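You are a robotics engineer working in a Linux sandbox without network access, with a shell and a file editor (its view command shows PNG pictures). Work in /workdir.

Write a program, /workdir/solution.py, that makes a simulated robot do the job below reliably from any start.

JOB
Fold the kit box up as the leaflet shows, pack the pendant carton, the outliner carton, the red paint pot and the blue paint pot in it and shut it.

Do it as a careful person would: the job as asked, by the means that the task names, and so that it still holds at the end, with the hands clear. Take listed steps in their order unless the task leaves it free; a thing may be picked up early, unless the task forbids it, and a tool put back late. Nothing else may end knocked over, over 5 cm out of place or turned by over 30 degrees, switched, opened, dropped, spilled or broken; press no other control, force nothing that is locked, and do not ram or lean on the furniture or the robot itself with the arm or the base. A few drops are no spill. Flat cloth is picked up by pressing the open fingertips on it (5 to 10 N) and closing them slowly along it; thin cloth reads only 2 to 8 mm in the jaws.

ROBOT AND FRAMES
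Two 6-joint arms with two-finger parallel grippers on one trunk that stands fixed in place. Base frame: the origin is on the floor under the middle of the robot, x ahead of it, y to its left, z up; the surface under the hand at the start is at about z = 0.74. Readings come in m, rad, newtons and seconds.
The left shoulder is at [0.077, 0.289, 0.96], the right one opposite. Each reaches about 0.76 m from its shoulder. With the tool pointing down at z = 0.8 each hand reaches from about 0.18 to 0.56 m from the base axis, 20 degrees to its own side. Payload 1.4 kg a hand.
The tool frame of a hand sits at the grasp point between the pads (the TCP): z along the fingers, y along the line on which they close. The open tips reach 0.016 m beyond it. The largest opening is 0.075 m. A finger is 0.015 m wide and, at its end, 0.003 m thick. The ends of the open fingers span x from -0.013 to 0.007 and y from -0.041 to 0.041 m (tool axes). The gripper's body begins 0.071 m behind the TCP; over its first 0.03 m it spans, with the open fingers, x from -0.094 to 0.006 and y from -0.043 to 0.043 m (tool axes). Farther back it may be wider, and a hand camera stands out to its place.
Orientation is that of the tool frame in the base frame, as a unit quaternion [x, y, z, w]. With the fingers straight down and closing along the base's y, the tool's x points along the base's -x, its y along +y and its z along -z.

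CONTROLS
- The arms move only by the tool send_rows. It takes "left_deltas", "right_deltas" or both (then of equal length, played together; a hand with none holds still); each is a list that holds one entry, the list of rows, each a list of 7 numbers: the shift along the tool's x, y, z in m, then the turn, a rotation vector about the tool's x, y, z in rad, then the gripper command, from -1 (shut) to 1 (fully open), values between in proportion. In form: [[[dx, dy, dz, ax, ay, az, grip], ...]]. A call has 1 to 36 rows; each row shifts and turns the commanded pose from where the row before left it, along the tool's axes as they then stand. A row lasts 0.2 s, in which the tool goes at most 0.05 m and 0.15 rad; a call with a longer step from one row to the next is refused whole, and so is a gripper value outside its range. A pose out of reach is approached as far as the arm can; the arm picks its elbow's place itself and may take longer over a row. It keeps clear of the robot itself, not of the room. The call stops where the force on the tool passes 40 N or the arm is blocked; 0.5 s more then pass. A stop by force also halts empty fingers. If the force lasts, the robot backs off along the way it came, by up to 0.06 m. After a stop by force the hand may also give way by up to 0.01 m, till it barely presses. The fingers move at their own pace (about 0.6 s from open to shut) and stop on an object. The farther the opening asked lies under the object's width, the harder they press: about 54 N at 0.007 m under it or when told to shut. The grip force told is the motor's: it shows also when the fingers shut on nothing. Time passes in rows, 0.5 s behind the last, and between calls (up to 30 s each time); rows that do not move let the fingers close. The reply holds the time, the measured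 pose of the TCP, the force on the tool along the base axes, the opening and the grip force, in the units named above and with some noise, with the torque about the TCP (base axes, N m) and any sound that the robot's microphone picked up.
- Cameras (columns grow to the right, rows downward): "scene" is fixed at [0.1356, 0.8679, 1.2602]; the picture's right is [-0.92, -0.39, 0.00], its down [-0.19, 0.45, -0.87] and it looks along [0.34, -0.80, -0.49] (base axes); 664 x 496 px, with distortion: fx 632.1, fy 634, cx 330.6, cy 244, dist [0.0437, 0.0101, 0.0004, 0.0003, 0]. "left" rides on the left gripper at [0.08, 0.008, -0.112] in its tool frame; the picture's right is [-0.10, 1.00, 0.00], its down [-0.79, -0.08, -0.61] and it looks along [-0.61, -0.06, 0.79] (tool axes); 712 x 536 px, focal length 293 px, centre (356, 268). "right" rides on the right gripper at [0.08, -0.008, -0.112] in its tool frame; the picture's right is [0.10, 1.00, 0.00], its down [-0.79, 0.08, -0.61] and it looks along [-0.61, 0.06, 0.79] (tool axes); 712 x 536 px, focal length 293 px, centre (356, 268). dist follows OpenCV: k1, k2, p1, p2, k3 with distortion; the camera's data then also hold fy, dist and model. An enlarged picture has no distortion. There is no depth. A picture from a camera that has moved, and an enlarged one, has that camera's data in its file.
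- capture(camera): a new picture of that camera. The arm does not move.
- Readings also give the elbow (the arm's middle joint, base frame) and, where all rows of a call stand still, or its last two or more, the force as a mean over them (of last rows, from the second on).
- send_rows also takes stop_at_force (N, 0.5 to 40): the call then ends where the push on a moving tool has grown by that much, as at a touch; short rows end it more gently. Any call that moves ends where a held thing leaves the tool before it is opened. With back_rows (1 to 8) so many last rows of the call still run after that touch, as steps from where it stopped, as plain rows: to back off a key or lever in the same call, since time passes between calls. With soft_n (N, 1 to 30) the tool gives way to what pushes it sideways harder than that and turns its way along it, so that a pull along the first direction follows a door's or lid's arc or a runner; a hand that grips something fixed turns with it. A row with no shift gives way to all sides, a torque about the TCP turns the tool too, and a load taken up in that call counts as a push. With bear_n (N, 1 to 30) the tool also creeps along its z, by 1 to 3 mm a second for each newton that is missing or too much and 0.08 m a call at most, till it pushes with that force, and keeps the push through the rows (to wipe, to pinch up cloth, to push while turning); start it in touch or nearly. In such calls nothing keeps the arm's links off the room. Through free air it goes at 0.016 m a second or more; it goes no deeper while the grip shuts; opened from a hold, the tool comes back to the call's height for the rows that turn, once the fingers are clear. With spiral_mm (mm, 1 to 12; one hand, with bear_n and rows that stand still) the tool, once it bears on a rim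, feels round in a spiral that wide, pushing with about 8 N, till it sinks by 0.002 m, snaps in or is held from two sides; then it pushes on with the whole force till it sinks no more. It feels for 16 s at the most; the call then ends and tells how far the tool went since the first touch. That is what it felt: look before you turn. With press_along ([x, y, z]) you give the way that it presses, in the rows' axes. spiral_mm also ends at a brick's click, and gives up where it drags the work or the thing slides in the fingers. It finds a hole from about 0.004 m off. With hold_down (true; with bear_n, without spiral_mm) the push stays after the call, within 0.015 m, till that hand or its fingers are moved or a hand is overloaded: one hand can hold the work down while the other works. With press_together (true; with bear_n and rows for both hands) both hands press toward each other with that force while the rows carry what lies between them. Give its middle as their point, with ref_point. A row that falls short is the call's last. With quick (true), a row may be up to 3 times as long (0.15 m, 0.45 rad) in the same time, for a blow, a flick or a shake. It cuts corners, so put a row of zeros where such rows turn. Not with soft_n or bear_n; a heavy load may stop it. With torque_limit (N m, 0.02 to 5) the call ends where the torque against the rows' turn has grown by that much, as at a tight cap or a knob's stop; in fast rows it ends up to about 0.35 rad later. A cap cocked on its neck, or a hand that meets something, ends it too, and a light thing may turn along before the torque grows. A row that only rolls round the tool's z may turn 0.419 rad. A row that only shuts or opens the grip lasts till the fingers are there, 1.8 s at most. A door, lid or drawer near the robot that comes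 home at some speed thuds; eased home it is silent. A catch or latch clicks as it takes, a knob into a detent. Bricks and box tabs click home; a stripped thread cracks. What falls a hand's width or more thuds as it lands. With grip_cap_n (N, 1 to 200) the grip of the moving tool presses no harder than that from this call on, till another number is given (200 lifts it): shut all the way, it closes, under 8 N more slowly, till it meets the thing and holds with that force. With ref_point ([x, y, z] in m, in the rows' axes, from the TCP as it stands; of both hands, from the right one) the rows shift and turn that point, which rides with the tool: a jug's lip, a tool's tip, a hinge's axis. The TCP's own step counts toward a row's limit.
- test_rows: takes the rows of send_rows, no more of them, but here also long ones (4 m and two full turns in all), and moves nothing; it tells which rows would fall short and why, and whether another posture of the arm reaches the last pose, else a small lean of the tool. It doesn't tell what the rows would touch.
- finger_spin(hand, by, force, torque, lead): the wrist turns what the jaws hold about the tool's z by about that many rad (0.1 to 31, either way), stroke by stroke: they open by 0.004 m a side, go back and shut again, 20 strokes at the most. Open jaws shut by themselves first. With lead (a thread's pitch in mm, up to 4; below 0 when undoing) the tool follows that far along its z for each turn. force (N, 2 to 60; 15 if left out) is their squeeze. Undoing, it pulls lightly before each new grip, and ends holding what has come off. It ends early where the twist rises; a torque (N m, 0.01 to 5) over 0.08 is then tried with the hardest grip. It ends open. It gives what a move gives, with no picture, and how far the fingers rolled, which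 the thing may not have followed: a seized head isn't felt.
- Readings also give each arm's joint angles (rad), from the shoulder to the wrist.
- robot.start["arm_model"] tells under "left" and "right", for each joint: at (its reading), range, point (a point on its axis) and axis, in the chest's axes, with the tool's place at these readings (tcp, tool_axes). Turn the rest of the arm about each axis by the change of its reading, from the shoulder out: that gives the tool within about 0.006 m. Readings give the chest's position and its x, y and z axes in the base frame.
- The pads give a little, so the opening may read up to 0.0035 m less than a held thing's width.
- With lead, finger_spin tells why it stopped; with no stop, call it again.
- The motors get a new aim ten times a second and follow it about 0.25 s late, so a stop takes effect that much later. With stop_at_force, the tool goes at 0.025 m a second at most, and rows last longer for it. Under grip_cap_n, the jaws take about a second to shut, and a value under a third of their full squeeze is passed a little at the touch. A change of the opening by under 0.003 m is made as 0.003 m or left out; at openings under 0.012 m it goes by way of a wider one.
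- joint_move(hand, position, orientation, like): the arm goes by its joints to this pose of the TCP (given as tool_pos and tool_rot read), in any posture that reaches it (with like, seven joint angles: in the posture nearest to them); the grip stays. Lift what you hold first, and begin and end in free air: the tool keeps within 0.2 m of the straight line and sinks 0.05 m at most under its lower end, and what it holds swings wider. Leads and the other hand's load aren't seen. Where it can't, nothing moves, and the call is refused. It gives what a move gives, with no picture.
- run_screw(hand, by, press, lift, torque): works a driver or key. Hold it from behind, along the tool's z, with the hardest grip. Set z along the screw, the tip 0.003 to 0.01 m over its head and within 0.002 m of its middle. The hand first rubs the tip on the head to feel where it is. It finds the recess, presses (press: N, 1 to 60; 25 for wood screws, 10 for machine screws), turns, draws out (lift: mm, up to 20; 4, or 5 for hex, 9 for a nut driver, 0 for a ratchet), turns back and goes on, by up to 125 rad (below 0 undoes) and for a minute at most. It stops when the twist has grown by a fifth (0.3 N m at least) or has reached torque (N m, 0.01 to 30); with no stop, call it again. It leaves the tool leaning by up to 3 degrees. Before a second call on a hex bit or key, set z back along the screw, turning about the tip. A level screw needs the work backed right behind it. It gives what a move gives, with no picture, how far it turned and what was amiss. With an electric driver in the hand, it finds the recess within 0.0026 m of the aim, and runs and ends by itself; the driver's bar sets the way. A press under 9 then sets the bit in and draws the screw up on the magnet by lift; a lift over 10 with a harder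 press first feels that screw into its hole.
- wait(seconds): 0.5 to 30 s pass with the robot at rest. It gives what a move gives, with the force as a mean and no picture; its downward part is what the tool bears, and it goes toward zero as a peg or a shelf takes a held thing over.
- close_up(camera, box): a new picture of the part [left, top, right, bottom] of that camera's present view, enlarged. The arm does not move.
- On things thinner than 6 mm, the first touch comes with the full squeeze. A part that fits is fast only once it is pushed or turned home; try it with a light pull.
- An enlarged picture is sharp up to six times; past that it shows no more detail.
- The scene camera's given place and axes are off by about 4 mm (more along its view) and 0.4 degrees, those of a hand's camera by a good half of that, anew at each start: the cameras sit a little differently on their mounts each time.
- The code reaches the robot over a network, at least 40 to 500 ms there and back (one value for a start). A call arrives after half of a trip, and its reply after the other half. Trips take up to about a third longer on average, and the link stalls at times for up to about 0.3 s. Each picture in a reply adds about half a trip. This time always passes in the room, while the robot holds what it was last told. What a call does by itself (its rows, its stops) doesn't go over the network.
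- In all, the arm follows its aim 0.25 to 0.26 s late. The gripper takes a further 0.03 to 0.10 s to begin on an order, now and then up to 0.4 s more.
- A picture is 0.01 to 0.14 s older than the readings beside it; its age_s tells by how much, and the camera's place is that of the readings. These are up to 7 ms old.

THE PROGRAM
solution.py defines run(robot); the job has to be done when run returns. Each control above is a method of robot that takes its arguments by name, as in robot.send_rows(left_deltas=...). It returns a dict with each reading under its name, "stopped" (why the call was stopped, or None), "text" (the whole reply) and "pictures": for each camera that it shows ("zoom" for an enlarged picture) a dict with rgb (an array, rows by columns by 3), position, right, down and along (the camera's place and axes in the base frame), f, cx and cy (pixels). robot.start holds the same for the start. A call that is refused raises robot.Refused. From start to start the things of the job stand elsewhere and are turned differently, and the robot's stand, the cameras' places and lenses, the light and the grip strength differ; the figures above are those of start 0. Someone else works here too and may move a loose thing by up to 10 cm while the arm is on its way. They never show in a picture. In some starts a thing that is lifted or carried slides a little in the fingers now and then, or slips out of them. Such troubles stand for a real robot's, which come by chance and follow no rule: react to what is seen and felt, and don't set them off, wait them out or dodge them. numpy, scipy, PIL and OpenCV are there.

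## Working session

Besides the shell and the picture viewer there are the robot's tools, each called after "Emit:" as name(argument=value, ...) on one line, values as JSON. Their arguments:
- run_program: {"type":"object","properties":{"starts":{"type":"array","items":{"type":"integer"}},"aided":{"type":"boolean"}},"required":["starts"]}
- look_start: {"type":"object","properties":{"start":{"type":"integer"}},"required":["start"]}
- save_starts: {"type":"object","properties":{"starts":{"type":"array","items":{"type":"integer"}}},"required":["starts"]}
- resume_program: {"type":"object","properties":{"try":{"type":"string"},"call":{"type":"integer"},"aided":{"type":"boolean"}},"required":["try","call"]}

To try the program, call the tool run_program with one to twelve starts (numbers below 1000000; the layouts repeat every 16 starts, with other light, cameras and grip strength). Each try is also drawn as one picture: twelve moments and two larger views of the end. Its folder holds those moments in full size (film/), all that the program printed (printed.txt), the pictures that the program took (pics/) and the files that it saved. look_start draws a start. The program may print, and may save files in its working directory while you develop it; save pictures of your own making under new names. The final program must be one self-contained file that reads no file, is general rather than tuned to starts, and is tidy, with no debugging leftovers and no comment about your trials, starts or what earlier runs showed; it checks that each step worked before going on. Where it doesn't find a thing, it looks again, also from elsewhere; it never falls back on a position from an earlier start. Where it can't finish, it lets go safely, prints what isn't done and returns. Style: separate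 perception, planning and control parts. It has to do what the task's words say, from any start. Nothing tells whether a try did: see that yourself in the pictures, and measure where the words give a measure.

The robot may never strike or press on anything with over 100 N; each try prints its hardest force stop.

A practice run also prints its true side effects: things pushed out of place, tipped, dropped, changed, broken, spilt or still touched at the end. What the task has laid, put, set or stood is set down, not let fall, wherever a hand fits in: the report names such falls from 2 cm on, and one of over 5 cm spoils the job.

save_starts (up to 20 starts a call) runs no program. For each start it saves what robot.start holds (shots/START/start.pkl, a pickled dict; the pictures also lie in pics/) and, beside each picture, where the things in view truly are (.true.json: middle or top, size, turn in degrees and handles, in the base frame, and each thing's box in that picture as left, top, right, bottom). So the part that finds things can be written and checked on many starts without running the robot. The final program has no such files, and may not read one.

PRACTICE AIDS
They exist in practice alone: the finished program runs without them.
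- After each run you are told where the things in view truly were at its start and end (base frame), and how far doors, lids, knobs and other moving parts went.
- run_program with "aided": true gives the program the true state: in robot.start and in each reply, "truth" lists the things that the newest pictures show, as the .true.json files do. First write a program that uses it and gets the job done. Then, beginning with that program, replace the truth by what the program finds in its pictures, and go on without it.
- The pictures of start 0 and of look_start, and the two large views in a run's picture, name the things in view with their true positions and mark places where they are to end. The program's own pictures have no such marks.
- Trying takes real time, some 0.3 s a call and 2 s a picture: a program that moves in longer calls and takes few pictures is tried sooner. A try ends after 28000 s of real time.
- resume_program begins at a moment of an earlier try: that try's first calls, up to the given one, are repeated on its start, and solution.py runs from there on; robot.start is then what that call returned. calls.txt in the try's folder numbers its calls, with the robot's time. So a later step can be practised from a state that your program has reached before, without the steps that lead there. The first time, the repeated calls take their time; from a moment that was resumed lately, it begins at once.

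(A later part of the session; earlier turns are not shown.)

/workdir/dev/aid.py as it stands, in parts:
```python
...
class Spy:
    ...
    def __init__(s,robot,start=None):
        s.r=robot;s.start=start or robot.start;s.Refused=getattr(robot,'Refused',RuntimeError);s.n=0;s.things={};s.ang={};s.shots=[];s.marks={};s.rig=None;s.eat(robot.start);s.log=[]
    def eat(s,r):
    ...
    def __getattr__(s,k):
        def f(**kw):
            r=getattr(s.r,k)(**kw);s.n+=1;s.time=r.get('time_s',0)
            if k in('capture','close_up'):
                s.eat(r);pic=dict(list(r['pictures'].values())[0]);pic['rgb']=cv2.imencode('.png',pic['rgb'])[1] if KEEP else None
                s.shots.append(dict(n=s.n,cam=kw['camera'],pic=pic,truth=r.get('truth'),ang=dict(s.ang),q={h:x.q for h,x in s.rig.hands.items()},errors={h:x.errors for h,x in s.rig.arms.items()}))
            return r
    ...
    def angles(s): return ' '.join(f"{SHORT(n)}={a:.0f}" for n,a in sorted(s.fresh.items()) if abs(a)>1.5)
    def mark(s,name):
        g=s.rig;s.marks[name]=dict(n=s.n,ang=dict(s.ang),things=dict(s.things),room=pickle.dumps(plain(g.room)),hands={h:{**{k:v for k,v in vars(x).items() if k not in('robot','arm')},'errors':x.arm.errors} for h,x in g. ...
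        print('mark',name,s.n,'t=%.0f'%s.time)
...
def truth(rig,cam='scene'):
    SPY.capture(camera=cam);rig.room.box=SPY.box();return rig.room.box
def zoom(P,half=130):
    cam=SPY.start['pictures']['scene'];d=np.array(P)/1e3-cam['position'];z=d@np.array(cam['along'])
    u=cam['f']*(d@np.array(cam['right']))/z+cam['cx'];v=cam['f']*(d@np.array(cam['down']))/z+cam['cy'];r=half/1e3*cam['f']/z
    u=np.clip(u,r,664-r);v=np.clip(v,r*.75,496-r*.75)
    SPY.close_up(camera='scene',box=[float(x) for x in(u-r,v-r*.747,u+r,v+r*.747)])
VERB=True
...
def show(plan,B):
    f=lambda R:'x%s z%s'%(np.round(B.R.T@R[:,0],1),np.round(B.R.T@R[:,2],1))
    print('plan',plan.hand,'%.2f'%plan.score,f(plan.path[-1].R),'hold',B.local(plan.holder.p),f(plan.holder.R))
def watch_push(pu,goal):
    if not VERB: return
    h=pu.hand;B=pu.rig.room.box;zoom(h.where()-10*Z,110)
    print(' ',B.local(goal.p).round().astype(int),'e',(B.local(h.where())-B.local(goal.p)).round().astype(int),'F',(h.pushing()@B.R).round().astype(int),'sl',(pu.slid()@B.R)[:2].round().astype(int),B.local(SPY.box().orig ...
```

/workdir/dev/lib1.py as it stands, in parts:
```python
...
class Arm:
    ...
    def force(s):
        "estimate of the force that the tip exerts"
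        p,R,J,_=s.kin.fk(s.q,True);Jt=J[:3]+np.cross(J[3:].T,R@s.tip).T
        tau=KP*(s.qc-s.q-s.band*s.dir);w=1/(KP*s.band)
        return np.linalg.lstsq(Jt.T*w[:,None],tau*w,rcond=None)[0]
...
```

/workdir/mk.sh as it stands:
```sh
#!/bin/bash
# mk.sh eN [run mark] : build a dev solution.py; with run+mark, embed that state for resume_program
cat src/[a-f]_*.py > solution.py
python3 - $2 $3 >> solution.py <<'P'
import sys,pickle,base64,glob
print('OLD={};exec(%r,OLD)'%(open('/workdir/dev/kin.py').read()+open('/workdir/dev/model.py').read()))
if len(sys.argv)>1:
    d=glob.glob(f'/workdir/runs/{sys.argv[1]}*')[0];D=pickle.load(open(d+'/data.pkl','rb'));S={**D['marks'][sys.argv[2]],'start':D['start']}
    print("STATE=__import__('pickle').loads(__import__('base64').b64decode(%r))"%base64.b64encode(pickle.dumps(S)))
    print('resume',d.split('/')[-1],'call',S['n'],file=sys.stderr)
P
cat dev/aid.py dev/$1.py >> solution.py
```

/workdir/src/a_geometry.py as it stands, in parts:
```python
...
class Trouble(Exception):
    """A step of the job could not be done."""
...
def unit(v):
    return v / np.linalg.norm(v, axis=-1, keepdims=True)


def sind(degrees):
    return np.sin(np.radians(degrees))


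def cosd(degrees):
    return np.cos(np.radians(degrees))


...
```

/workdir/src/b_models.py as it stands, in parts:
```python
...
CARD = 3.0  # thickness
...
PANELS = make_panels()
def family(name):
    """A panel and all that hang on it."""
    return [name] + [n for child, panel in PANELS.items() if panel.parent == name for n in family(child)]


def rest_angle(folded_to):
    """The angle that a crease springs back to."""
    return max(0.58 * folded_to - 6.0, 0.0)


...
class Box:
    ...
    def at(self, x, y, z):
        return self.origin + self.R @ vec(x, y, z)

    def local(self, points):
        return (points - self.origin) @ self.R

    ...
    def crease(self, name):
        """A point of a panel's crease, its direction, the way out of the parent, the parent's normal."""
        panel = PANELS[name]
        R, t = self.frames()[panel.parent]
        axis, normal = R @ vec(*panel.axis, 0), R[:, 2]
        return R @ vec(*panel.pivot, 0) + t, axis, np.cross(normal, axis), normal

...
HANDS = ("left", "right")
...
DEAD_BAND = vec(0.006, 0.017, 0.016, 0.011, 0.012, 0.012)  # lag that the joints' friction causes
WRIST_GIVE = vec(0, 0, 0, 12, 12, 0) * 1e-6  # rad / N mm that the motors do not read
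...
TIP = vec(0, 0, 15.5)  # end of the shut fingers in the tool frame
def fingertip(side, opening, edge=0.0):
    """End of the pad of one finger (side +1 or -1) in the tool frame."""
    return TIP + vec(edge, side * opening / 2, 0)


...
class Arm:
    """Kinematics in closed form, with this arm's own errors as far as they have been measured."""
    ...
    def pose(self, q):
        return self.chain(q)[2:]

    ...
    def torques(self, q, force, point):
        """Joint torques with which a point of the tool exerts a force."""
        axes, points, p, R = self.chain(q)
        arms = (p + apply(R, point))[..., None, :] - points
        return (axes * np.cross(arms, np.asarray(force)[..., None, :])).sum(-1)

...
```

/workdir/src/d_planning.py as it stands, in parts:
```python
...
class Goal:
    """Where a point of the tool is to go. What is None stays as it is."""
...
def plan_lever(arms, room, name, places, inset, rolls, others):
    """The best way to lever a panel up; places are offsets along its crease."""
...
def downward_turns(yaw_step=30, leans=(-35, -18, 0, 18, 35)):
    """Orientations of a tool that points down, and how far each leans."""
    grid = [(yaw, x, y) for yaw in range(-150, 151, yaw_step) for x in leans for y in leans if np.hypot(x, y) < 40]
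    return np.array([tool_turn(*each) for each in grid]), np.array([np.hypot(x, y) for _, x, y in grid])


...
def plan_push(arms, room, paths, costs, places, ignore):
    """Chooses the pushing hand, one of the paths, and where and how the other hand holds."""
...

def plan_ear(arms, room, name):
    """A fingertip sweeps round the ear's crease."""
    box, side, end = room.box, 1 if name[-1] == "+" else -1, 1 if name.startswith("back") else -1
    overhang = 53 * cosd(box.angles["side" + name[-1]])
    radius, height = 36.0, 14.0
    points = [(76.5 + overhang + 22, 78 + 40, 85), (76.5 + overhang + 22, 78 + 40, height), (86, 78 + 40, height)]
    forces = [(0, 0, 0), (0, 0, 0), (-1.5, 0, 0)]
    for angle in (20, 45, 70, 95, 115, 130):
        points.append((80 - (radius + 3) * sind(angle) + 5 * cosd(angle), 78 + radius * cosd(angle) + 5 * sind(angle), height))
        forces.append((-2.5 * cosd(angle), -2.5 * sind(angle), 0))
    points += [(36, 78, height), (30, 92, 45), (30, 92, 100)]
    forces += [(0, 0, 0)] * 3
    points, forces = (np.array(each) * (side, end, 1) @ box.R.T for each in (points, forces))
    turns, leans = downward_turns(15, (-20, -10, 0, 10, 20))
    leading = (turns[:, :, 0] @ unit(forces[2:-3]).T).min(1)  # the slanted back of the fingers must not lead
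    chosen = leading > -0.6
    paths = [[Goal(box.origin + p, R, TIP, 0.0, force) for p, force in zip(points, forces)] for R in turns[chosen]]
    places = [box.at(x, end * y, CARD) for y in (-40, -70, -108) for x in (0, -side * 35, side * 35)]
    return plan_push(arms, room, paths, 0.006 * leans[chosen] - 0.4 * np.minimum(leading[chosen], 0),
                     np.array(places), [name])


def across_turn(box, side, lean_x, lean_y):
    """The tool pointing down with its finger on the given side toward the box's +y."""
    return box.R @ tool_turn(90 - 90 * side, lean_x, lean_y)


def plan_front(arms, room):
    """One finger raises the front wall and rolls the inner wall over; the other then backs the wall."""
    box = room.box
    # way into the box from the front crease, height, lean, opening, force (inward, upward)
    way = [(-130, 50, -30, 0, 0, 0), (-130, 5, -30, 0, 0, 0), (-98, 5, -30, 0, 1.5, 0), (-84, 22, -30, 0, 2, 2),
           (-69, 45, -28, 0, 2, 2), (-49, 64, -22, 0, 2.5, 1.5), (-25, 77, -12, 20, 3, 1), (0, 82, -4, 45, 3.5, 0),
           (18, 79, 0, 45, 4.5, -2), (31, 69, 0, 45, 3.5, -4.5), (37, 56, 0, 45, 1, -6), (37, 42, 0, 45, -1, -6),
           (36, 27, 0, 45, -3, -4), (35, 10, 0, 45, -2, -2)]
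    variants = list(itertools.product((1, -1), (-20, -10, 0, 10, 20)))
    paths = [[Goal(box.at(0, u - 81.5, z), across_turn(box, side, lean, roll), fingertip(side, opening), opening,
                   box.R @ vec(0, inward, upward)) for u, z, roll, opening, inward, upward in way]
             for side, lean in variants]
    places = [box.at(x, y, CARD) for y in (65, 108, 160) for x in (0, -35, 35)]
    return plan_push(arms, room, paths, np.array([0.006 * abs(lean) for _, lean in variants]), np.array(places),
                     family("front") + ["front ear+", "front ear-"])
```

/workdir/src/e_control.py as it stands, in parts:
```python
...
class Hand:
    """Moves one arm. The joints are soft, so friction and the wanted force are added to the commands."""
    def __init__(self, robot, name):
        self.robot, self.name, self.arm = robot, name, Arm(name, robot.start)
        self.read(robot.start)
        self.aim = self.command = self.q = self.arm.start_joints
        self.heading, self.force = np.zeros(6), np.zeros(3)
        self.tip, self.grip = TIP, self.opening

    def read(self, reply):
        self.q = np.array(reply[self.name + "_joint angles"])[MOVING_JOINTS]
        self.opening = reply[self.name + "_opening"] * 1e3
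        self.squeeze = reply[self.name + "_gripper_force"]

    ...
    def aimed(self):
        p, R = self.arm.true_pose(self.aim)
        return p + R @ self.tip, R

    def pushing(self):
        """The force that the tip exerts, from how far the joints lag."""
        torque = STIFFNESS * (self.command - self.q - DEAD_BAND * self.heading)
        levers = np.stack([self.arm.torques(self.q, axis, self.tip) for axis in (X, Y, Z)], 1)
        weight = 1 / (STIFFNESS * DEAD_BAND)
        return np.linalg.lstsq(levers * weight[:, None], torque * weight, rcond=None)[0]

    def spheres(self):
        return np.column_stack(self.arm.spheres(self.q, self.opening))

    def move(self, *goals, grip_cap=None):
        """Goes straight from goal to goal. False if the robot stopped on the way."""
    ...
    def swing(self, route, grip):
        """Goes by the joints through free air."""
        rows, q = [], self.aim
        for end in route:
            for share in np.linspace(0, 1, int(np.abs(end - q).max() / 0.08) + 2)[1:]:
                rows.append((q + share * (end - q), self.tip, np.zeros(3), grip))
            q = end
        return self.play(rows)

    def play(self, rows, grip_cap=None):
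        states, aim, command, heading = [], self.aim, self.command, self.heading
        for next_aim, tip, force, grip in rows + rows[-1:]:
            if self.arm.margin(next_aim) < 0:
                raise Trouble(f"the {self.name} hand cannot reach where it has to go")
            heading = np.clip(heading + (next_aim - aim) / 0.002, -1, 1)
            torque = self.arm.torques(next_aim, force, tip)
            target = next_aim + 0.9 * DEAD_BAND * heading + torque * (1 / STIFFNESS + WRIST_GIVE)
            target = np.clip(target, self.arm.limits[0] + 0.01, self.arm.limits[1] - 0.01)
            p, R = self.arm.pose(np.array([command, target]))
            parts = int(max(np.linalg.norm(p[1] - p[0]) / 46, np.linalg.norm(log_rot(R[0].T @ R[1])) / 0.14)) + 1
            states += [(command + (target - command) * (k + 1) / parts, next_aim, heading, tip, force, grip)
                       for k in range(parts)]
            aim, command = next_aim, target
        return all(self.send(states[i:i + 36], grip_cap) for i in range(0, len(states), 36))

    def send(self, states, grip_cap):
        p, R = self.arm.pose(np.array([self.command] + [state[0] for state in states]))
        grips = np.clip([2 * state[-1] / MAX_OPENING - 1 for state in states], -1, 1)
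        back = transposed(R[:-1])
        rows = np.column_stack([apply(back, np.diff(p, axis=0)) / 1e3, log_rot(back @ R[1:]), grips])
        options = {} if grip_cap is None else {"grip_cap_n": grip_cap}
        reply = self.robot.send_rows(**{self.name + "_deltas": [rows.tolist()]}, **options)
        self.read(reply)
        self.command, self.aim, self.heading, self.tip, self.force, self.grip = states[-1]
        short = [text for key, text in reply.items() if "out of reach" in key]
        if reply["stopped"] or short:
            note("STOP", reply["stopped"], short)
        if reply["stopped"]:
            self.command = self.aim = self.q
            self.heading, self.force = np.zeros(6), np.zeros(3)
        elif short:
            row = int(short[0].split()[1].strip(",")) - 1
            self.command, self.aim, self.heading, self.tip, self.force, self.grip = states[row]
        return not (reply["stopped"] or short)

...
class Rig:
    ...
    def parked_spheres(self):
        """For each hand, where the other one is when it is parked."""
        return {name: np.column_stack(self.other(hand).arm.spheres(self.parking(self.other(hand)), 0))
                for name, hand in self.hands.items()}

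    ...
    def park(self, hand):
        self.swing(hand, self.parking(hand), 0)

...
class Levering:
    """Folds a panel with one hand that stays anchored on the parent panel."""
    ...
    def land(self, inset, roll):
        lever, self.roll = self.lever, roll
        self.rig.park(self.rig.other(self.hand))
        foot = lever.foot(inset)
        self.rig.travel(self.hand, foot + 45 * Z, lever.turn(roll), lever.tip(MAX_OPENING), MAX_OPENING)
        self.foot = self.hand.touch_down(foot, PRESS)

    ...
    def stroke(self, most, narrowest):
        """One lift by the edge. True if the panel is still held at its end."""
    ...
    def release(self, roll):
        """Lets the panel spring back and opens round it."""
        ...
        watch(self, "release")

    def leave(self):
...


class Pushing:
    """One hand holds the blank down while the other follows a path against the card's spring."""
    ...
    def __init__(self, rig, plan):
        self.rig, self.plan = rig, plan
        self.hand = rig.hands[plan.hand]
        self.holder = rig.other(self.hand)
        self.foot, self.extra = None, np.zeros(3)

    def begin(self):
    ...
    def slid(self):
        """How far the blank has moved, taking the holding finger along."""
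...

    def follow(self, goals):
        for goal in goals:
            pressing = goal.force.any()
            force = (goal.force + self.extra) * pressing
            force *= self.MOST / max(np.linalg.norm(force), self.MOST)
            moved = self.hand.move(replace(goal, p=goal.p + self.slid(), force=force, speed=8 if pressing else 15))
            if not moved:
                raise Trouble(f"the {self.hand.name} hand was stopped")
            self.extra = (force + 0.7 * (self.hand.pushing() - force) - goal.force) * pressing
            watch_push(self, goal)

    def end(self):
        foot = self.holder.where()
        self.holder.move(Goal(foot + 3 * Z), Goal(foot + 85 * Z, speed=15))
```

View /tmp/m.png

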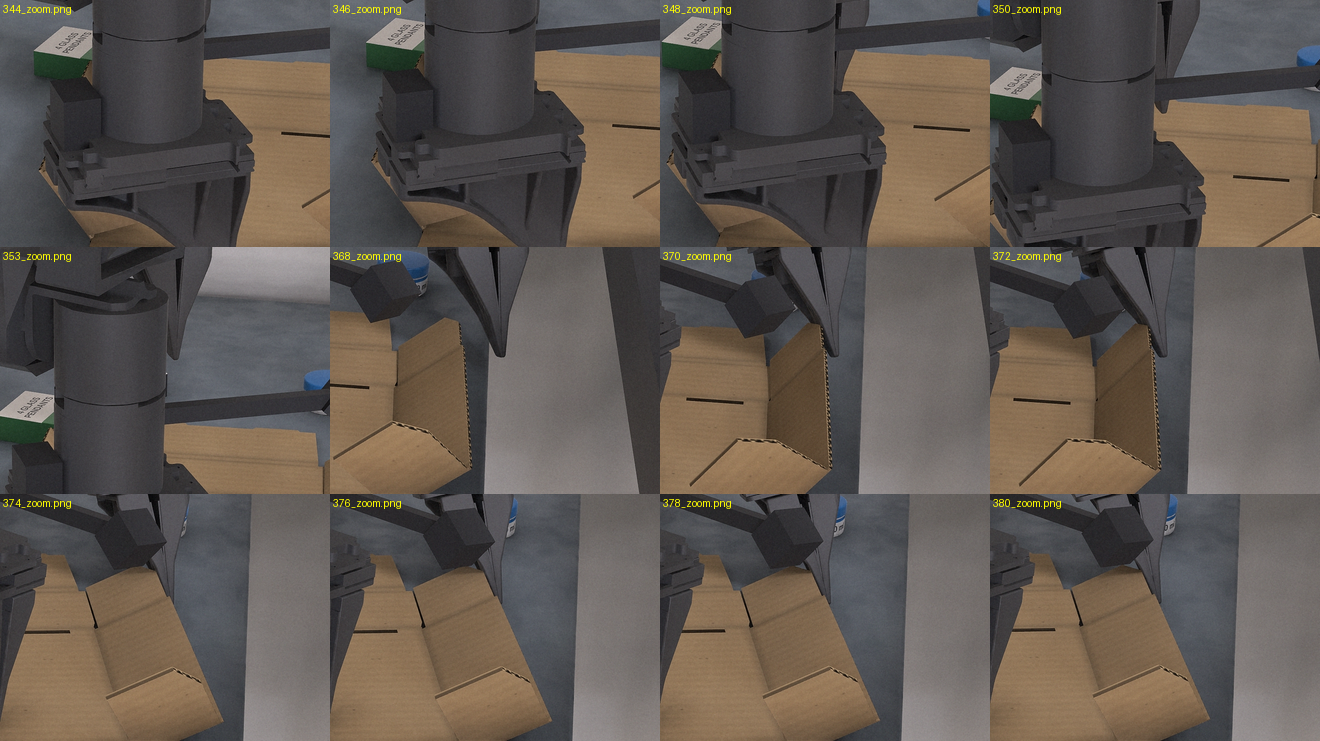

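```bash
cd /workdir
python3 - <<'E'
s=open('src/e_control.py').read()
s=s.replace('''        self.heading, self.force = np.zeros(6), np.zeros(3)
        self.tip, self.grip = TIP, self.opening
''','''        self.heading, self.trim, self.force = np.zeros(6), np.zeros(6), np.zeros(3)
        self.tip, self.grip = TIP, self.opening
''')
s=s.replace('''    def spheres(self):
        return np.column_stack(self.arm.spheres(self.q, self.opening))
''','''    def correct(self, most):
        """Adds to the next commands what the joints fall short by, up to a pushing force of most."""
        wanted = self.aim + WRIST_GIVE * self.arm.torques(self.aim, self.force, self.tip)
        self.trim = self.trim + 0.6 * (wanted - self.q)
        self.trim *= most / max(np.linalg.norm(self.pushing()), most)

    def spheres(self):
        return np.column_stack(self.arm.spheres(self.q, self.opening))
''')
s=s.replace('''target = next_aim + 0.9 * DEAD_BAND * heading + torque''','''target = next_aim + self.trim + 0.9 * DEAD_BAND * heading + torque''')
s=s.replace('''        rows, q = [], self.aim
        for end in route:''','''        rows, q, self.trim = [], self.aim, np.zeros(6)
        for end in route:''')
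s=s.replace('''            self.heading, self.force = np.zeros(6), np.zeros(3)
        elif''','''            self.heading, self.trim, self.force = np.zeros(6), np.zeros(6), np.zeros(3)
        elif''')
s=s.replace('''        short = [text''','''        SPY.log.append((self.name, self.command, self.q, self.heading, self.force, self.aim, self.trim))  # DEV
        short = [text''')
a=s.index('    def follow(self, goals):');b=s.index('    def end(self):')
s=s[:a]+'''    def follow(self, goals):
        for goal in goals:
            pressing = goal.force.any()
            if pressing:
                self.hand.correct(self.MOST)
            else:
                self.hand.trim = self.hand.trim * 0.3
            if not self.hand.move(replace(goal, p=goal.p + self.slid(), speed=8 if pressing else 15)):
                raise Trouble(f"the {self.hand.name} hand was stopped")
            watch_push(self, goal)

'''+s[b:]
s=s.replace("self.foot, self.extra = None, np.zeros(3)","self.foot = None")
open('src/e_control.py','w').write(s)

s=open('src/d_planning.py').read()
a=s.index('def plan_ear');b=s.index('def across_turn')
s=s[:a]+'''def finger_paths(points, forces, outward, wanted_lean):
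    """A path of the shut fingers in each orientation that does not lead with their slanted back."""
    turns, leans = downward_turns(15, (-30, -20, -10, 0, 10, 20, 30))
    pushes = unit(np.array([force * (1, 1, 0) for force in forces if force[:2].any()]))
    leading = (turns[:, :, 0] @ pushes.T).min(1)
    outward_lean = np.degrees(np.arcsin(-turns[:, :, 2] @ outward))
    costs = 0.004 * leans - 0.5 * np.minimum(leading, 0) + 0.012 * np.maximum(wanted_lean - outward_lean, 0)
    chosen = (leading > -0.6) & (outward_lean > -12)
    return [[Goal(p, R, TIP, 0.0, force) for p, force in zip(points, forces)] for R in turns[chosen]], costs[chosen]


def plan_ear(arms, room, name):
    """A fingertip lifts the side by its ear, then sweeps round the ear's crease."""
    box, side, end = room.box, 1 if name[-1] == "+" else -1, 1 if name.startswith("back") else -1
    slope = box.angles["side" + name[-1]]
    edge, low = 76.5 + 53 * cosd(slope), max(53 * sind(slope) - 40, 6)
    radius, height = 36.0, 20.0
    points = [(edge + 22, 118, 85), (edge + 22, 118, low), (edge + 6, 118, low), (84, 118, height)]
    forces = [(0, 0, 0), (0, 0, 0), (0, 0, 0), (-0.7, 0, 0.5)]
    for angle in (25, 50, 75, 100, 120, 135):
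        points.append((80 - (radius + 3) * sind(angle) + 5 * cosd(angle), 78 + radius * cosd(angle) + 5 * sind(angle), height))
        forces.append((-cosd(angle), -sind(angle), 0))
    points += [(36, 78, height), (30, 92, 45), (30, 92, 100)]
    forces += [(0, 0, 0)] * 3
    points, forces = (np.array(each) * (side, end, 1) @ box.R.T for each in (points, forces))
    paths, costs = finger_paths(box.origin + points, forces, side * box.R[:, 0], 0)
    places = [box.at(x, end * y, CARD) for y in (-40, -70, -108) for x in (0, -side * 35, side * 35)]
    return plan_push(arms, room, paths, costs, np.array(places), [name])


def plan_fold(arms, room, name, depth, place, last, places):
    """A fingertip takes the raised edge of a panel whose parent lies on the table, and pushes it over."""
    pivot, _, out, _ = room.box.crease(name)
    pivot = pivot + place * room.box.R[:, :2] @ np.abs(PANELS[name].axis)
    first = room.box.angles[name]

    def tip(angle):
        under = np.clip((100 - angle) / 30, 0, 1)  # the edge rests on the finger's shaft, later the tip on the face
        radius = depth - 13 * (1 - under)
        return (pivot + (radius * cosd(angle) + 4 * sind(angle)) * out
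                + max(radius * sind(angle) - 2 * cosd(angle) * (1 - under) - 14 * under, 2) * Z)

    start = tip(first) + 16 * out - min(6, (tip(first) - pivot)[2] - 2) * Z
    points, forces = [start * (1, 1, 0) + (pivot[2] + depth + 35) * Z, start], [np.zeros(3)] * 2
    for angle in np.linspace(first, last, int((last - first) / 17) + 2)[1:]:
        points.append(tip(angle))
        forces.append(min(4.0, 1 + (angle - first) / 15) * (cosd(angle) * Z - sind(angle) * out))
    back = rest_angle(last) + 10
    points += [tip((last + back) / 2), tip(back) + 8 * out, tip(back) + 12 * out + 55 * Z]
    forces += [np.zeros(3)] * 3
    paths, costs = finger_paths(points, forces, out, min(60 - first, 30))
    return plan_push(arms, room, paths, costs, np.array([room.box.at(x, y, CARD) for x, y in places]), family(name))


'''+s[b:]
s=s.replace("(-98, 5, -30, 0, 1.5, 0), (-84, 22, -30, 0, 2, 2),","(-102, 5, -30, 0, 0.5, 0), (-86, 24, -30, 0, 1, 1),")
s=s.replace("(-69, 45, -28, 0, 2, 2), (-49, 64, -22, 0, 2.5, 1.5), (-25, 77, -12, 20, 3, 1), (0, 82, -4, 45, 3.5, 0),","(-69, 46, -28, 0, 1.5, 1), (-49, 64, -22, 0, 1.5, 1), (-25, 77, -12, 20, 2, 0.5), (0, 82, -4, 45, 2, 0),")
s=s.replace("(18, 79, 0, 45, 4.5, -2), (31, 69, 0, 45, 3.5, -4.5), (37, 56, 0, 45, 1, -6), (37, 42, 0, 45, -1, -6),","(18, 79, 0, 45, 3, -1), (31, 69, 0, 45, 2.5, -3), (37, 56, 0, 45, 1, -4), (37, 42, 0, 45, -1, -4),")
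s=s.replace("(36, 27, 0, 45, -3, -4), (35, 10, 0, 45, -2, -2)]","(36, 27, 0, 45, -2, -3), (35, 12, 0, 45, -1, -1)]")
open('src/d_planning.py','w').write(s)
E
cat > dev/e11.py <<'E'
def main(rig):
    global WATCH,VERB
    for name,s in(('side+',1),('side-',-1)):
        WATCH=[name];B=truth(rig)
        plans=[plan_fold(rig.arms,rig.room,name,53,pl,138,[(x*s,y) for y in(60*e,108*e) for x in(0,-35,35)]) for e in(1,-1) for pl in(0,-30*e)]
        plan=max(plans,key=lambda p:p.score);show(plan,B)
        pu=Pushing(rig,plan);pu.begin();pu.follow(plan.path[1:-3]);pu.follow(plan.path[-4:]);pu.end()
        truth(rig);print(SPY.angles())
    SPY.mark('sides')
    V=VERB;VERB=False
    WATCH=name='inner';truth(rig)
    lever,score=plan_lever(rig.arms,rig.room,name,(0,-12,12),12,{30:.3,22:0},rig.parked_spheres())
    print(name,lever.hand,rig.room.box.local(lever.crease),lever.side,lever.lean,lever.most,'%.2f'%score)
    lv=Levering(rig,lever);lv.land(12,lv.LEVEL);print('foot',rig.room.box.local(lv.foot));VERB=V
    for k in range(2):
        lv.stroke(20 if k==0 else lever.most,25);lv.release(lv.LEVEL)
    lv.leave();truth(rig);print(SPY.angles());SPY.mark('prelift');VERB=False
    for name in('back ear+','back ear-','front ear+','front ear-'):
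        WATCH=[name,'side'+name[-1]];B=truth(rig);VERB=V and name=='front ear-'
        plan=plan_ear(rig.arms,rig.room,name);show(plan,B)
        pu=Pushing(rig,plan);pu.begin();pu.follow(plan.path[1:]);pu.end()
        truth(rig);print(SPY.angles())
    SPY.mark('ears')
E
./mk.sh e11 019 side- && time python3 dry.py 9
```

```text
plan left 0.90 x[-1.   0.3 -0. ] z[-0.  -0.2 -1. ] hold [-35. -60.   3.] x[-0.5  0.9  0. ] z[ 0.  0. -1.]

plan right 0.87 x[-0.  -1.  -0.2] z[ 0.2  0.2 -1. ] hold [ -0. 108.   3.] x[-1.   0.1  0. ] z[ 0.  0. -1.]

mark sides 264 t=0
inner right [ -12.  -141.3    3.3] 1 0 30 1.30
foot [ -17.8 -131.3   -9.7]

mark prelift 284 t=0
plan left 0.90 x[-0.5 -0.8  0.2] z[-0.  -0.2 -1. ] hold [  0. -70.   3.] x[-0.8  0.5  0. ] z[ 0.  0. -1.]

plan left 0.75 x[-0.3 -0.9  0.3] z[-0.  -0.3 -0.9] hold [ -0. -40.   3.] x[-0.9 -0.5  0. ] z[ 0.  0. -1.]

plan right 0.91 x[-0.5  0.8  0.3] z[ 0.   0.3 -0.9] hold [ 0. 40.  3.] x[-0.9 -0.5  0. ] z[ 0.  0. -1.]

plan right 0.72 x[-0.2  0.9  0.4] z[-0.2  0.3 -0.9] hold [ 0. 40.  3.] x[-0.8  0.5  0. ] z[ 0.  0. -1.]

mark ears 377 t=0
dry ok 142 calls 851 rows 14 sresume 019_start9 call 221

real	0m14.642s
user	0m25.879s
sys	0m2.257s
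```

Emit:
resume_program(try="019_start9", call=221, aided=true)

```text
start 9: the program ran to its end; ended at 498 s after 201 calls; force stops 0; side effects: none; picture: runs/021_start9/film.png
truly, at the start (base frame, m): kit box middle [0.352, 0.036, 0.741], turned 2.0 degrees; pendant carton middle [0.513, -0.124, 0.75], turned -108.0 degrees; kit box inside top [0.352, 0.038, 0.743], turned 2.0 degrees; outliner carton middle [0.46, -0.248, 0.75], turned 120.0 degrees; red paint pot middle [0.482, -0.34, 0.752], turned 46.0 degrees; blue paint pot middle [0.301, -0.224, 0.752], turned -71.0 degrees; kit box left side middle [0.249, 0.033, 0.741], turned to -0.0 degrees (shut 90.0, open 0.0); kit box left front ear middle [0.252, -0.075, 0.741], turned to -0.0 degrees (shut 90.0, open 0.0); kit box front wall middle [0.355, -0.072, 0.741], turned to -0.0 degrees (shut 90.0, open 0.0); kit box left back ear middle [0.246, 0.14, 0.741], turned to 0.0 degrees (shut 90.0, open 0.0); kit box back wall middle [0.348, 0.144, 0.741], turned to -0.0 degrees (shut 90.0, open 0.0); kit box wall top middle [0.356, -0.102, 0.741], turned to -0.0 degrees (shut 90.0, open 0.0); kit box inner wall middle [0.357, -0.132, 0.741], turned to -0.0 degrees (shut 90.0, open 0.0); kit box right side middle [0.455, 0.039, 0.741], turned to -0.0 degrees (shut 90.0, open 0.0); kit box right front ear middle [0.458, -0.068, 0.741], turned to -0.0 degrees (shut 90.0, open 0.0); kit box right back ear middle [0.451, 0.147, 0.741], turned to 0.0 degrees (shut 90.0, open 0.0)
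truly, at the end (base frame, m): kit box middle [0.367, 0.031, 0.741], turned 4.0 degrees; pendant carton middle [0.514, -0.123, 0.75], turned -109.0 degrees; kit box inside top [0.367, 0.032, 0.743], turned 4.0 degrees; red paint pot middle [0.482, -0.34, 0.752], turned 46.0 degrees; blue paint pot middle [0.301, -0.224, 0.752], turned -71.0 degrees; kit box left front ear middle [0.312, -0.061, 0.776], turned to 70.0 degrees (shut 90.0, open 0.0); kit box left back ear middle [0.301, 0.114, 0.777], turned to 72.5 degrees (shut 90.0, open 0.0); kit box right back ear middle [0.424, 0.124, 0.777], turned to 67.1 degrees (shut 90.0, open 0.0); kit box back wall middle [0.36, 0.139, 0.742], turned to 0.1 degrees (shut 90.0, open 0.0); kit box front wall middle [0.374, -0.077, 0.741], turned to -0.0 degrees (shut 90.0, open 0.0); kit box right front ear middle [0.435, -0.055, 0.777], turned to 66.6 degrees (shut 90.0, open 0.0); kit box left side middle [0.28, 0.025, 0.766], turned to 67.9 degrees (shut 90.0, open 0.0); kit box wall top middle [0.376, -0.107, 0.742], turned to 0.5 degrees (shut 90.0, open 0.0); kit box right side middle [0.454, 0.036, 0.766], turned to 65.8 degrees (shut 90.0, open 0.0); kit box inner wall middle [0.378, -0.136, 0.746], turned to 9.2 degrees (shut 90.0, open 0.0); kit box lid middle [0.353, 0.241, 0.742], turned to -0.1 degrees (shut 90.0, open 0.0)
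truly, parts that move: kit box left side turns from 90 (shut) to 0 (open) degrees: -0 at the start, -0 to 135.5 on the way, 67.9 at the end; kit box left front ear turns from 90 (shut) to 0 (open) degrees: -0 at the start, -1.4 to 136.9 on the way, 70 at the end; kit box front wall turns from 90 (shut) to 0 (open) degrees: -0 at the start, -0.3 to 0.3 on the way, -0 at the end; kit box left back ear turns from 90 (shut) to 0 (open) degrees: 0 at the start, -1.3 to 142.6 on the way, 72.5 at the end; kit box back wall turns from 90 (shut) to 0 (open) degrees: -0 at the start, -0 to 1.1 on the way, 0.1 at the end; kit box wall top turns from 90 (shut) to 0 (open) degrees: -0 at the start, -0.1 to 10.7 on the way, 0.5 at the end; kit box inner wall turns from 90 (shut) to 0 (open) degrees: -0 at the start, -0 to 28.5 on the way, 9.2 at the end; kit box right side turns from 90 (shut) to 0 (open) degrees: -0 at the start, -0 to 135 on the way, 65.8 at the end
-1 -2] sl [0 0] [0 0] s-=134
  [-49 -30  30] e [0 2 1] F [ 2 -1 -2] sl [0 0] [0 0] s-=136
  [-66 -30  40] e [-3 -2 -4] F [0 0 2] sl [0 0] [0 0] s-=103
  [-93 -30  41] e [ 0 -5 -6] F [-1  0  4] sl [0 0] [0 0] s-=73
  [-97 -30  96] e [ 3 -3 -3] F [-1  0  3] sl [0 0] [0 0] s-=73
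s+=74 s-=73
mark sides 283 t=0
inner right [ -12.  -141.3    3. ] 1 10 30 1.26
foot [ -10.7 -129.5    3.4]
 step r-3 w66.5 f3.6 [-1.6 -5.1 -2.9] 0
 step r-3 w59.2 f0.0 [-2.2 -6.5 -3.5] 0
 step r-3 w58.5 f14.3 [-2.6 -6.4 -3.3] 0
 step r8 w58.0 f14.6 [-1.9 -6.4 -2. ] 7
 step r20 w53.3 f14.2 [ -2.8 -10.8  -0.7] 15
 step r20 w53.3 f13.9 [ -2.7 -10.6  -0.8] 16
 rele r-3 w74.9 f0.0 [ -1.1 -12.2  -2.8] 0
 step r-3 w65.5 f0.0 [ -2.1 -11.2  -3.2] 0
 step r-3 w56.2 f0.1 [ -2.5 -11.6  -3.2] 0
 step r-3 w53.8 f13.4 [ -2.3 -11.3  -3. ] 1
 step r8 w53.5 f12.2 [ -1.9 -11.9  -2.3] 10
 step r19 w53.2 f13.2 [ -2.6 -11.1  -1.1] 17
 step r30 w52.5 f12.8 [ -3.  -11.3   0.6] 28
 step r30 w52.5 f11.8 [ -3.3 -11.7   0.2] 28
 rele r-3 w74.8 f0.1 [ -1.1 -12.   -2.7] 9
inner=9 s+=74 s-=73
mark prelift 323 t=0
plan left 0.90 x[-0.6 -0.8  0.2] z[-0.  -0.2 -1. ] hold [ -0. -70.   3.] x[-0.8  0.6  0. ] z[ 0.  0. -1.]
be+=67 inner=9 s+=67 s-=73
plan left 0.74 x[-0.3 -0.9  0.3] z[-0.  -0.3 -0.9] hold [  0. -40.   3.] x[-0.9 -0.4  0. ] z[ 0.  0. -1.]
be+=67 be-=73 inner=9 s+=67 s-=66
plan right 0.83 x[-0.2  1.   0.2] z[ 0.   0.2 -1. ] hold [ -0. 108.   3.] x[-0.6 -0.8  0. ] z[ 0.  0. -1.]
be+=67 be-=72 fe+=67 inner=9 s+=66
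plan right 0.73 x[-0.2  0.9  0.4] z[-0.1  0.4 -0.9] hold [-0. 40.  3.] x[-0.8  0.6  0. ] z[ 0.  0. -1.]
  [-120 -118    8] e [-1 -1 -5] F [ 0 -1  2] sl [0 0] [0 0] fe-=-1 s-=66
  [-104 -118    8] e [ 0  0 -2] F [0 0 0] sl [0 0] [0 0] fe-=6 s-=73
  [ -84 -118   20] e [ 1  1 -3] F [ 0 -1  1] sl [0 0] [0 0] fe-=13 s-=84
  [ -68 -113   20] e [3 1 3] F [ 0  0 -1] sl [0 0] [0 0] fe-=31 s-=88
  [ -53 -105   20] e [-2 -1  0] F [ 0  1 -1] sl [0 0] [0 0] fe-=44 s-=91
  [-44 -92  20] e [-2  1  0] F [0 0 0] sl [0 0] [0 0] fe-=77 s-=90
  [-41 -77  20] e [-1 -1  1] F [ 0  1 -1] sl [0 0] [0 0] fe-=99 s-=72
  [-44 -64  20] e [3 2 2] F [-1  1 -1] sl [0 0] [0 0] fe-=119 s-=70
  [-49 -56  20] e [-3  0 -2] F [-1  0 -1] sl [0 0] [0 0] fe-=137 s-=68
  [-36 -78  20] e [ 2 -1 -1] F [-1  1 -2] sl [0 0] [0 0] fe-=97 s-=68
  [-30 -92  45] e [ 4  0 -4] F [-1  0 -1] sl [0 0] [0 0] fe-=84 s-=68
  [-30 -92 100] e [ 3  0 -5] F [-1  0 -1] sl [0 0] [0 0] fe-=70 s-=68
be+=67 be-=72 fe+=67 fe-=70 inner=9 s+=66 s-=68
mark ears 422 t=0
```

```bash
cd /workdir; head -22 runs/021_start9/printed.txt; cat > /tmp/lag.py <<'E'
import pickle,numpy as np,sys
np.set_printoptions(precision=4,suppress=True,linewidth=200)
exec(open('/workdir/src/a_geometry.py').read()+open('/workdir/src/b_models.py').read())
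D=pickle.load(open('/workdir/runs/021_start9/data.pkl','rb'));st=D['start']
for h in HANDS:
    a=Arm(h,st);L=[l for l in D['log'] if l[0]==h and not l[4].any() and a.pose(l[2])[0][2]>775]
    c,q,hd=[np.array([l[i] for l in L]) for i in(1,2,3)]
    print(h,len(L))
    for j in range(6):
        A=np.c_[hd[:,j],np.ones(len(L))];y=(c-q)[:,j];k=np.linalg.lstsq(A,y,rcond=None)[0];print(j,k,'rms %.4f'%np.std(y-A@k))
E
python3 /tmp/lag.py
```

```text
plan left 0.90 x[-1.   0.3 -0. ] z[-0.  -0.2 -1. ] hold [-35. -60.   3.] x[-0.5  0.9  0. ] z[ 0.  0. -1.]
  [125  30  26] e [ 1 -2  2] F [0 1 1] sl [0 0] [1 0] s+=56
  [96 30 38] e [ -8   5 -12] F [-2  0  4] sl [0 0] [0 0] s+=87
  [81 30 41] e [ 0  4 -7] F [-3  0  4] sl [0 0] [0 0] s+=96
  [70 30 41] e [-1  3  0] F [-4  0  2] sl [0 0] [0 0] s+=111
  [59 30 37] e [-3  2  0] F [-3 -1  1] sl [0 0] [0 0] s+=127
  [49 30 30] e [2 3 2] F [-2 -1 -1] sl [0 0] [0 0] s+=135
  [49 30 30] e [2 2 2] F [-3 -1 -2] sl [0 0] [0 0] s+=135
  [66 30 40] e [11 -5  6] F [-1  0  0] sl [0 0] [0 0] s+=100
  [93 30 41] e [ 6 -2  4] F [-1  0  0] sl [0 0] [0 0] s+=76
  [97 30 96] e [ 1 -1 -5] F [0 0 1] sl [0 0] [0 0] s+=74
s+=74 s-=50
plan right 0.86 x[-0.1 -1.  -0.2] z[ 0.2  0.2 -1. ] hold [ -0. 108.   3.] x[-1.   0.1  0. ] z[ 0.  0. -1.]
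  [-129  -30   22] e [ 1 -3 -2] F [-1  0  2] sl [0 0] [0 0] s-=50
  [-102  -30   36] e [3 3 0] F [1 0 3] sl [0 0] [0 0] s-=65
  [-89 -30  40] e [5 3 2] F [ 1 -1  2] sl [0 0] [0 0] s-=83
  [-77 -30  41] e [1 3 1] F [ 3 -1  1] sl [0 0] [0 0] s-=92
  [-67 -30  40] e [-1  2  0] F [ 3 -1  1] sl [0 0] [0 0] s-=104
  [-58 -30  36] e [-1  3  2] F [ 3 -1 -1] sl [0 0] [0 0] s-=118
  [-49 -30  30] e [0 2 1] F [ 2 -1 -2] sl [0 0] [0 0] s-=134
  [-49 -30  30] e [0 2 1] F [ 2 -1 -2] sl [0 0] [0 0] s-=136
  [-66 -30  40] e [-3 -2 -4] F [0 0 2] sl [0 0] [0 0] s-=103
left 22
0 [ 0.0048 -0.0007] rms 0.0017
1 [0.0198 0.0014] rms 0.0087
2 [ 0.0115 -0.0115] rms 0.0084
3 [0.0123 0.0155] rms 0.0056
4 [ 0.0086 -0.0056] rms 0.0040
5 [0.0133 0.0013] rms 0.0043
right 21
0 [0.0064 0.0041] rms 0.0038
1 [ 0.0196 -0.0058] rms 0.0056
2 [ 0.012  -0.0051] rms 0.0047
3 [0.0109 0.0103] rms 0.0043
4 [0.011  0.0005] rms 0.0040
5 [0.0142 0.0009] rms 0.0053
```

```bash
cd /workdir; python3 - <<'E'
s=open('src/d_planning.py').read()
s=s.replace("way = [(-130, 50, -30, 0, 0, 0), (-130, 5, -30, 0, 0, 0), (-102, 5, -30, 0, 0.5, 0), (-86, 24, -30, 0, 1, 1),","way = [(-128, 50, -30, 0, 0, 0), (-128, 5, -30, 0, 0, 0), (-120, 0, -30, 0, 0, -1), (-104, 1, -30, 0, 0.5, 0), (-96, 12, -30, 0, 1, 1), (-84, 28, -30, 0, 1, 1),")
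open('src/d_planning.py','w').write(s)
E
cat > dev/e12.py <<'E'
def main(rig):
    global WATCH,VERB
    WATCH=['front','top','inner','front ear+','front ear-','side+','side-'];B=truth(rig)
    plan=plan_front(rig.arms,rig.room);show(plan,B)
    pu=Pushing(rig,plan);pu.begin();pu.follow(plan.path[1:]);SPY.mark('over')
    h=pu.hand;g=plan.path[-1];side=np.sign(g.tip[1])
    for w in(34,24,14,6):
        u=3.4+max(w,10)/2+(w-10)*.25
        goal=Goal(B.at(0,u-81.5,10)+pu.slid(),g.R,fingertip(side,max(w,10)),w)
        h.trim*=.5;h.move(goal,grip_cap=30);watch_push(pu,goal);print('   w %.1f f %.1f'%(h.opening,h.squeeze),SPY.text[-150:] if 'lick' in SPY.text else '')
    SPY.mark('pinched')
    h.move(Goal(tip=TIP),Goal(grip=35.));h.move(Goal(h.aimed()[0]+90*Z));pu.end()
    rig.park(h);rig.park(pu.holder);B=truth(rig);zoom(B.at(0,-50,30),130);print(SPY.angles());SPY.mark('front')
E
sed -i "s/s.time=r.get('time_s',0)/s.time=r.get('time_s',0) or getattr(s,'time',0)\n            if k=='send_rows':\n                s.text=r.get('text','')\n                for l in s.text.splitlines():\n                    if any(w in l for w in('lick','thud','sound','crack')): print('SOUND',l[:160])/; s/s.n=0;s.things/s.n=0;s.time=0;s.text='';s.things/" dev/aid.py
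./mk.sh e12 021 ears && time python3 dry.py 9
```

```text
plan right 0.94 x[-1.  0.  0.] z[ 0.  0. -1.] hold [ -0. 108.   3.] x[-0.6 -0.8  0. ] z[ 0.  0. -1.]
mark over 446 t=0
   w 34.0 f 0.1 
   w 24.0 f 0.1 
   w 14.0 f 0.1 
   w 6.0 f 0.1 
mark pinched 450 t=0

mark front 457 t=0
dry ok 32 calls 185 rows 1 sresume 021_start9 call 422

real	0m1.588s
user	0m2.660s
sys	0m0.211s
```

Emit:
resume_program(try="021_start9", call=422, aided=true)

```text
start 9: the program ran to its end; ended at 560 s after 54 calls; force stops 0; side effects: none; picture: runs/022_start9/film.png
truly, at the start (base frame, m): kit box middle [0.352, 0.036, 0.741], turned 2.0 degrees; pendant carton middle [0.513, -0.124, 0.75], turned -108.0 degrees; kit box inside top [0.352, 0.038, 0.743], turned 2.0 degrees; outliner carton middle [0.46, -0.248, 0.75], turned 120.0 degrees; red paint pot middle [0.482, -0.34, 0.752], turned 46.0 degrees; blue paint pot middle [0.301, -0.224, 0.752], turned -71.0 degrees; kit box left side middle [0.249, 0.033, 0.741], turned to -0.0 degrees (shut 90.0, open 0.0); kit box left front ear middle [0.252, -0.075, 0.741], turned to -0.0 degrees (shut 90.0, open 0.0); kit box front wall middle [0.355, -0.072, 0.741], turned to -0.0 degrees (shut 90.0, open 0.0); kit box left back ear middle [0.246, 0.14, 0.741], turned to 0.0 degrees (shut 90.0, open 0.0); kit box back wall middle [0.348, 0.144, 0.741], turned to -0.0 degrees (shut 90.0, open 0.0); kit box wall top middle [0.356, -0.102, 0.741], turned to -0.0 degrees (shut 90.0, open 0.0); kit box inner wall middle [0.357, -0.132, 0.741], turned to -0.0 degrees (shut 90.0, open 0.0); kit box right side middle [0.455, 0.039, 0.741], turned to -0.0 degrees (shut 90.0, open 0.0); kit box right front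 ear middle [0.458, -0.068, 0.741], turned to -0.0 degrees (shut 90.0, open 0.0); kit box right back ear middle [0.451, 0.147, 0.741], turned to 0.0 degrees (shut 90.0, open 0.0)
truly, at the end (base frame, m): kit box middle [0.367, 0.031, 0.741], turned 4.0 degrees; pendant carton middle [0.514, -0.123, 0.75], turned -109.0 degrees; kit box inside top [0.367, 0.033, 0.743], turned 4.0 degrees; outliner carton middle [0.46, -0.248, 0.75], turned 120.0 degrees; red paint pot middle [0.482, -0.34, 0.752], turned 46.0 degrees; blue paint pot middle [0.301, -0.224, 0.752], turned -71.0 degrees; kit box left lid wing middle [0.261, 0.239, 0.742], turned to 0.1 degrees (shut 90.0, open 0.0); kit box lid flap middle [0.347, 0.34, 0.741], turned to 0.0 degrees (shut 90.0, open 0.0); kit box lid middle [0.353, 0.242, 0.741], turned to -0.0 degrees (shut 90.0, open 0.0); kit box left back ear middle [0.301, 0.114, 0.777], turned to 72.3 degrees (shut 90.0, open 0.0); kit box right lid wing middle [0.445, 0.251, 0.742], turned to 0.2 degrees (shut 90.0, open 0.0); kit box back wall middle [0.36, 0.139, 0.741], turned to 0.0 degrees (shut 90.0, open 0.0); kit box inner wall middle [0.377, -0.126, 0.763], turned to 50.6 degrees (shut 90.0, open 0.0); kit box right back ear middle [0.419, 0.124, 0.774], turned to 67.0 degrees (shut 90.0, open 0.0); kit box left front ear middle [0.312, -0.061, 0.776], turned to 69.8 degrees (shut 90.0, open 0.0); kit box wall top middle [0.376, -0.107, 0.743], turned to -0.3 degrees (shut 90.0, open 0.0)
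truly, parts that move: kit box left side turns from 90 (shut) to 0 (open) degrees: -0 at the start, -0 to 135.5 on the way, 67.9 at the end; kit box left front ear turns from 90 (shut) to 0 (open) degrees: -0 at the start, -1.4 to 136.9 on the way, 69.8 at the end; kit box front wall turns from 90 (shut) to 0 (open) degrees: -0 at the start, -0.3 to 13.9 on the way, 1.1 at the end; kit box left back ear turns from 90 (shut) to 0 (open) degrees: 0 at the start, -1.3 to 142.6 on the way, 72.3 at the end; kit box back wall turns from 90 (shut) to 0 (open) degrees: -0 at the start, -0 to 6.3 on the way, 0 at the end; kit box wall top turns from 90 (shut) to 0 (open) degrees: -0 at the start, -0.3 to 13.9 on the way, -0.3 at the end; kit box inner wall turns from 90 (shut) to 0 (open) degrees: -0 at the start, -0 to 95.9 on the way, 50.6 at the end; kit box right side turns from 90 (shut) to 0 (open) degrees: -0 at the start, -0 to 135 on the way, 74.5 at the end
plan right 0.94 x[-1.  0.  0.] z[ 0.  0. -1.] hold [ -0. 108.   3.] x[-0.6 -0.8  0. ] z[ 0.  0. -1.]
  [   0 -210    5] e [ 0 -2 -2] F [-1  0  0] sl [0 0] [0 0] front=-0 top=0 inner=9 s+=66 s-=68
  [   0 -202    0] e [-1 -5 -1] F [-1  2 -4] sl [0 0] [0 0] front=-0 top=0 inner=9 s+=66 s-=68
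  [   0 -186    1] e [-1 -6 -1] F [ 0  4 -2] sl [0 0] [0 0] front=-0 top=0 inner=9 fe+=67 fe-=70 s-=68
  [   0 -178   12] e [ -1 -13  -6] F [ 0  7 -2] sl [0 0] [0 0] front=-0 top=2 inner=14 fe+=67 fe-=70 s-=68
  [   0 -166   28] e [  0 -13  -1] F [ 0  9 -4] sl [0 0] [0 0] front=-0 top=12 inner=30 fe+=67 fe-=70 s-=68
  [   0 -151   46] e [ 0 12  2] F [-1  4  1] sl [0 0] [0 0] front=13 top=14 inner=69 fe+=67 fe-=70 s-=68
  [   0 -130   64] e [ 0 12  2] F [-1  3  0] sl [0 0] [0 0] front=14 top=13 inner=96 fe+=67 fe-=70 s-=68
  [   0 -107   77] e [ 0 14  6] F [-1  1  0] sl [0 0] [0 0] front=12 top=9 inner=96 fe+=67 fe-=70 s-=68
  [  0 -82  82] e [0 6 2] F [-1  1 -1] sl [0 0] [0 0] front=11 top=8 inner=88 fe+=67 fe-=70 s-=68
  [  0 -64  79] e [ 0 11  1] F [0 1 0] sl [0 0] [0 0] front=1 top=-0 inner=51 fe+=66 fe-=70 s-=68
  [  0 -51  69] e [ 1  2 -6] F [0 0 0] sl [0 0] [0 0] front=1 top=-0 inner=51 fe+=66 fe-=70 s-=68
  [  0 -45  56] e [ 0 -9 -7] F [0 0 0] sl [0 0] [0 0] front=1 top=-0 inner=51 fe+=66 fe-=70 s-=68
  [  0 -45  42] e [ -5 -15  -5] F [0 0 1] sl [0 0] [0 0] front=1 top=-0 inner=51 fe+=66 fe-=70 s-=68
  [  0 -46  27] e [ -2 -13   0] F [0 0 1] sl [0 0] [0 0] front=1 top=-0 inner=51 fe+=66 fe-=70 s-=68
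  [  0 -46  12] e [ 1 -3  7] F [-1  1  0] sl [0 0] [0 0] front=1 top=-0 inner=51 fe+=66 fe-=70 s-=68
mark over 461 t=540
  [  0 -55  10] e [-5 -5  6] F [0 2 0] sl [0 0] [0 0] front=1 top=-0 inner=51 fe+=68 fe-=70 s-=68
   w 33.7 f 0.4 
  [  0 -63  10] e [-9 -5  5] F [ 1  1 -1] sl [0 0] [0 0] front=1 top=-0 inner=51 fe+=69 fe-=70 s-=68
   w 23.8 f 0.4 
  [  0 -70  10] e [-11  -7   5] F [ 1  2 -2] sl [0 0] [0 0] front=1 top=-0 inner=51 fe+=70 fe-=70 s-=68
   w 14.0 f 0.7 
  [  0 -74  10] e [-13 -10   3] F [ 1  2 -1] sl [0 0] [0 0] front=1 top=-0 inner=51 fe+=69 fe-=70 s-=68
   w 6.6 f 1.2 
mark pinched 469 t=545
be+=67 be-=72 fe-=70 inner=51
mark front 476 t=560
```

```bash
cd /workdir
python3 - <<'E'
s=open('src/d_planning.py').read()
a=s.index("    way = [(-128");b=s.index("    variants = list")
s=s[:a]+'''    way = [(-100, 60, -30, 0, 0, 0), (-92, 12, -30, 0, 0, 0), (-76, 2, -30, 0, 0, -0.5), (-63, 2, -30, 0, 2, 0),
           (-59, 14, -30, 0, 3, 3), (-53, 28, -30, 0, 3, 3), (-43, 42, -28, 0, 3, 2), (-29, 55, -24, 0, 3, 1.5),
           (-12, 66, -18, 0, 3, 0.5), (3, 77, -10, 20, 3, 0), (20, 78, -3, 45, 3, -2), (33, 69, 0, 45, 2.5, -3),
           (38, 56, 0, 45, 1, -4), (38, 42, 0, 45, -1, -4), (36, 27, 0, 45, -2, -3), (35, 12, 0, 45, -1, -1)]
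'''+s[b:]
open('src/d_planning.py','w').write(s)
E
./mk.sh e12 022 front && time python3 dry.py 9
```

```text
plan right 0.94 x[-1.  0.  0.] z[ 0.  0. -1.] hold [ -0. 108.   3.] x[-0.6 -0.8  0. ] z[ 0.  0. -1.]
mark over 499 t=0
   w 34.0 f 0.1 
   w 24.0 f 0.1 
   w 14.0 f 0.1 
   w 6.0 f 0.1 
mark pinched 503 t=0

mark front 510 t=0
dry ok 31 calls 168 rows 1 sresume 022_start9 call 476

real	0m1.513s
user	0m2.265s
sys	0m0.224s
```

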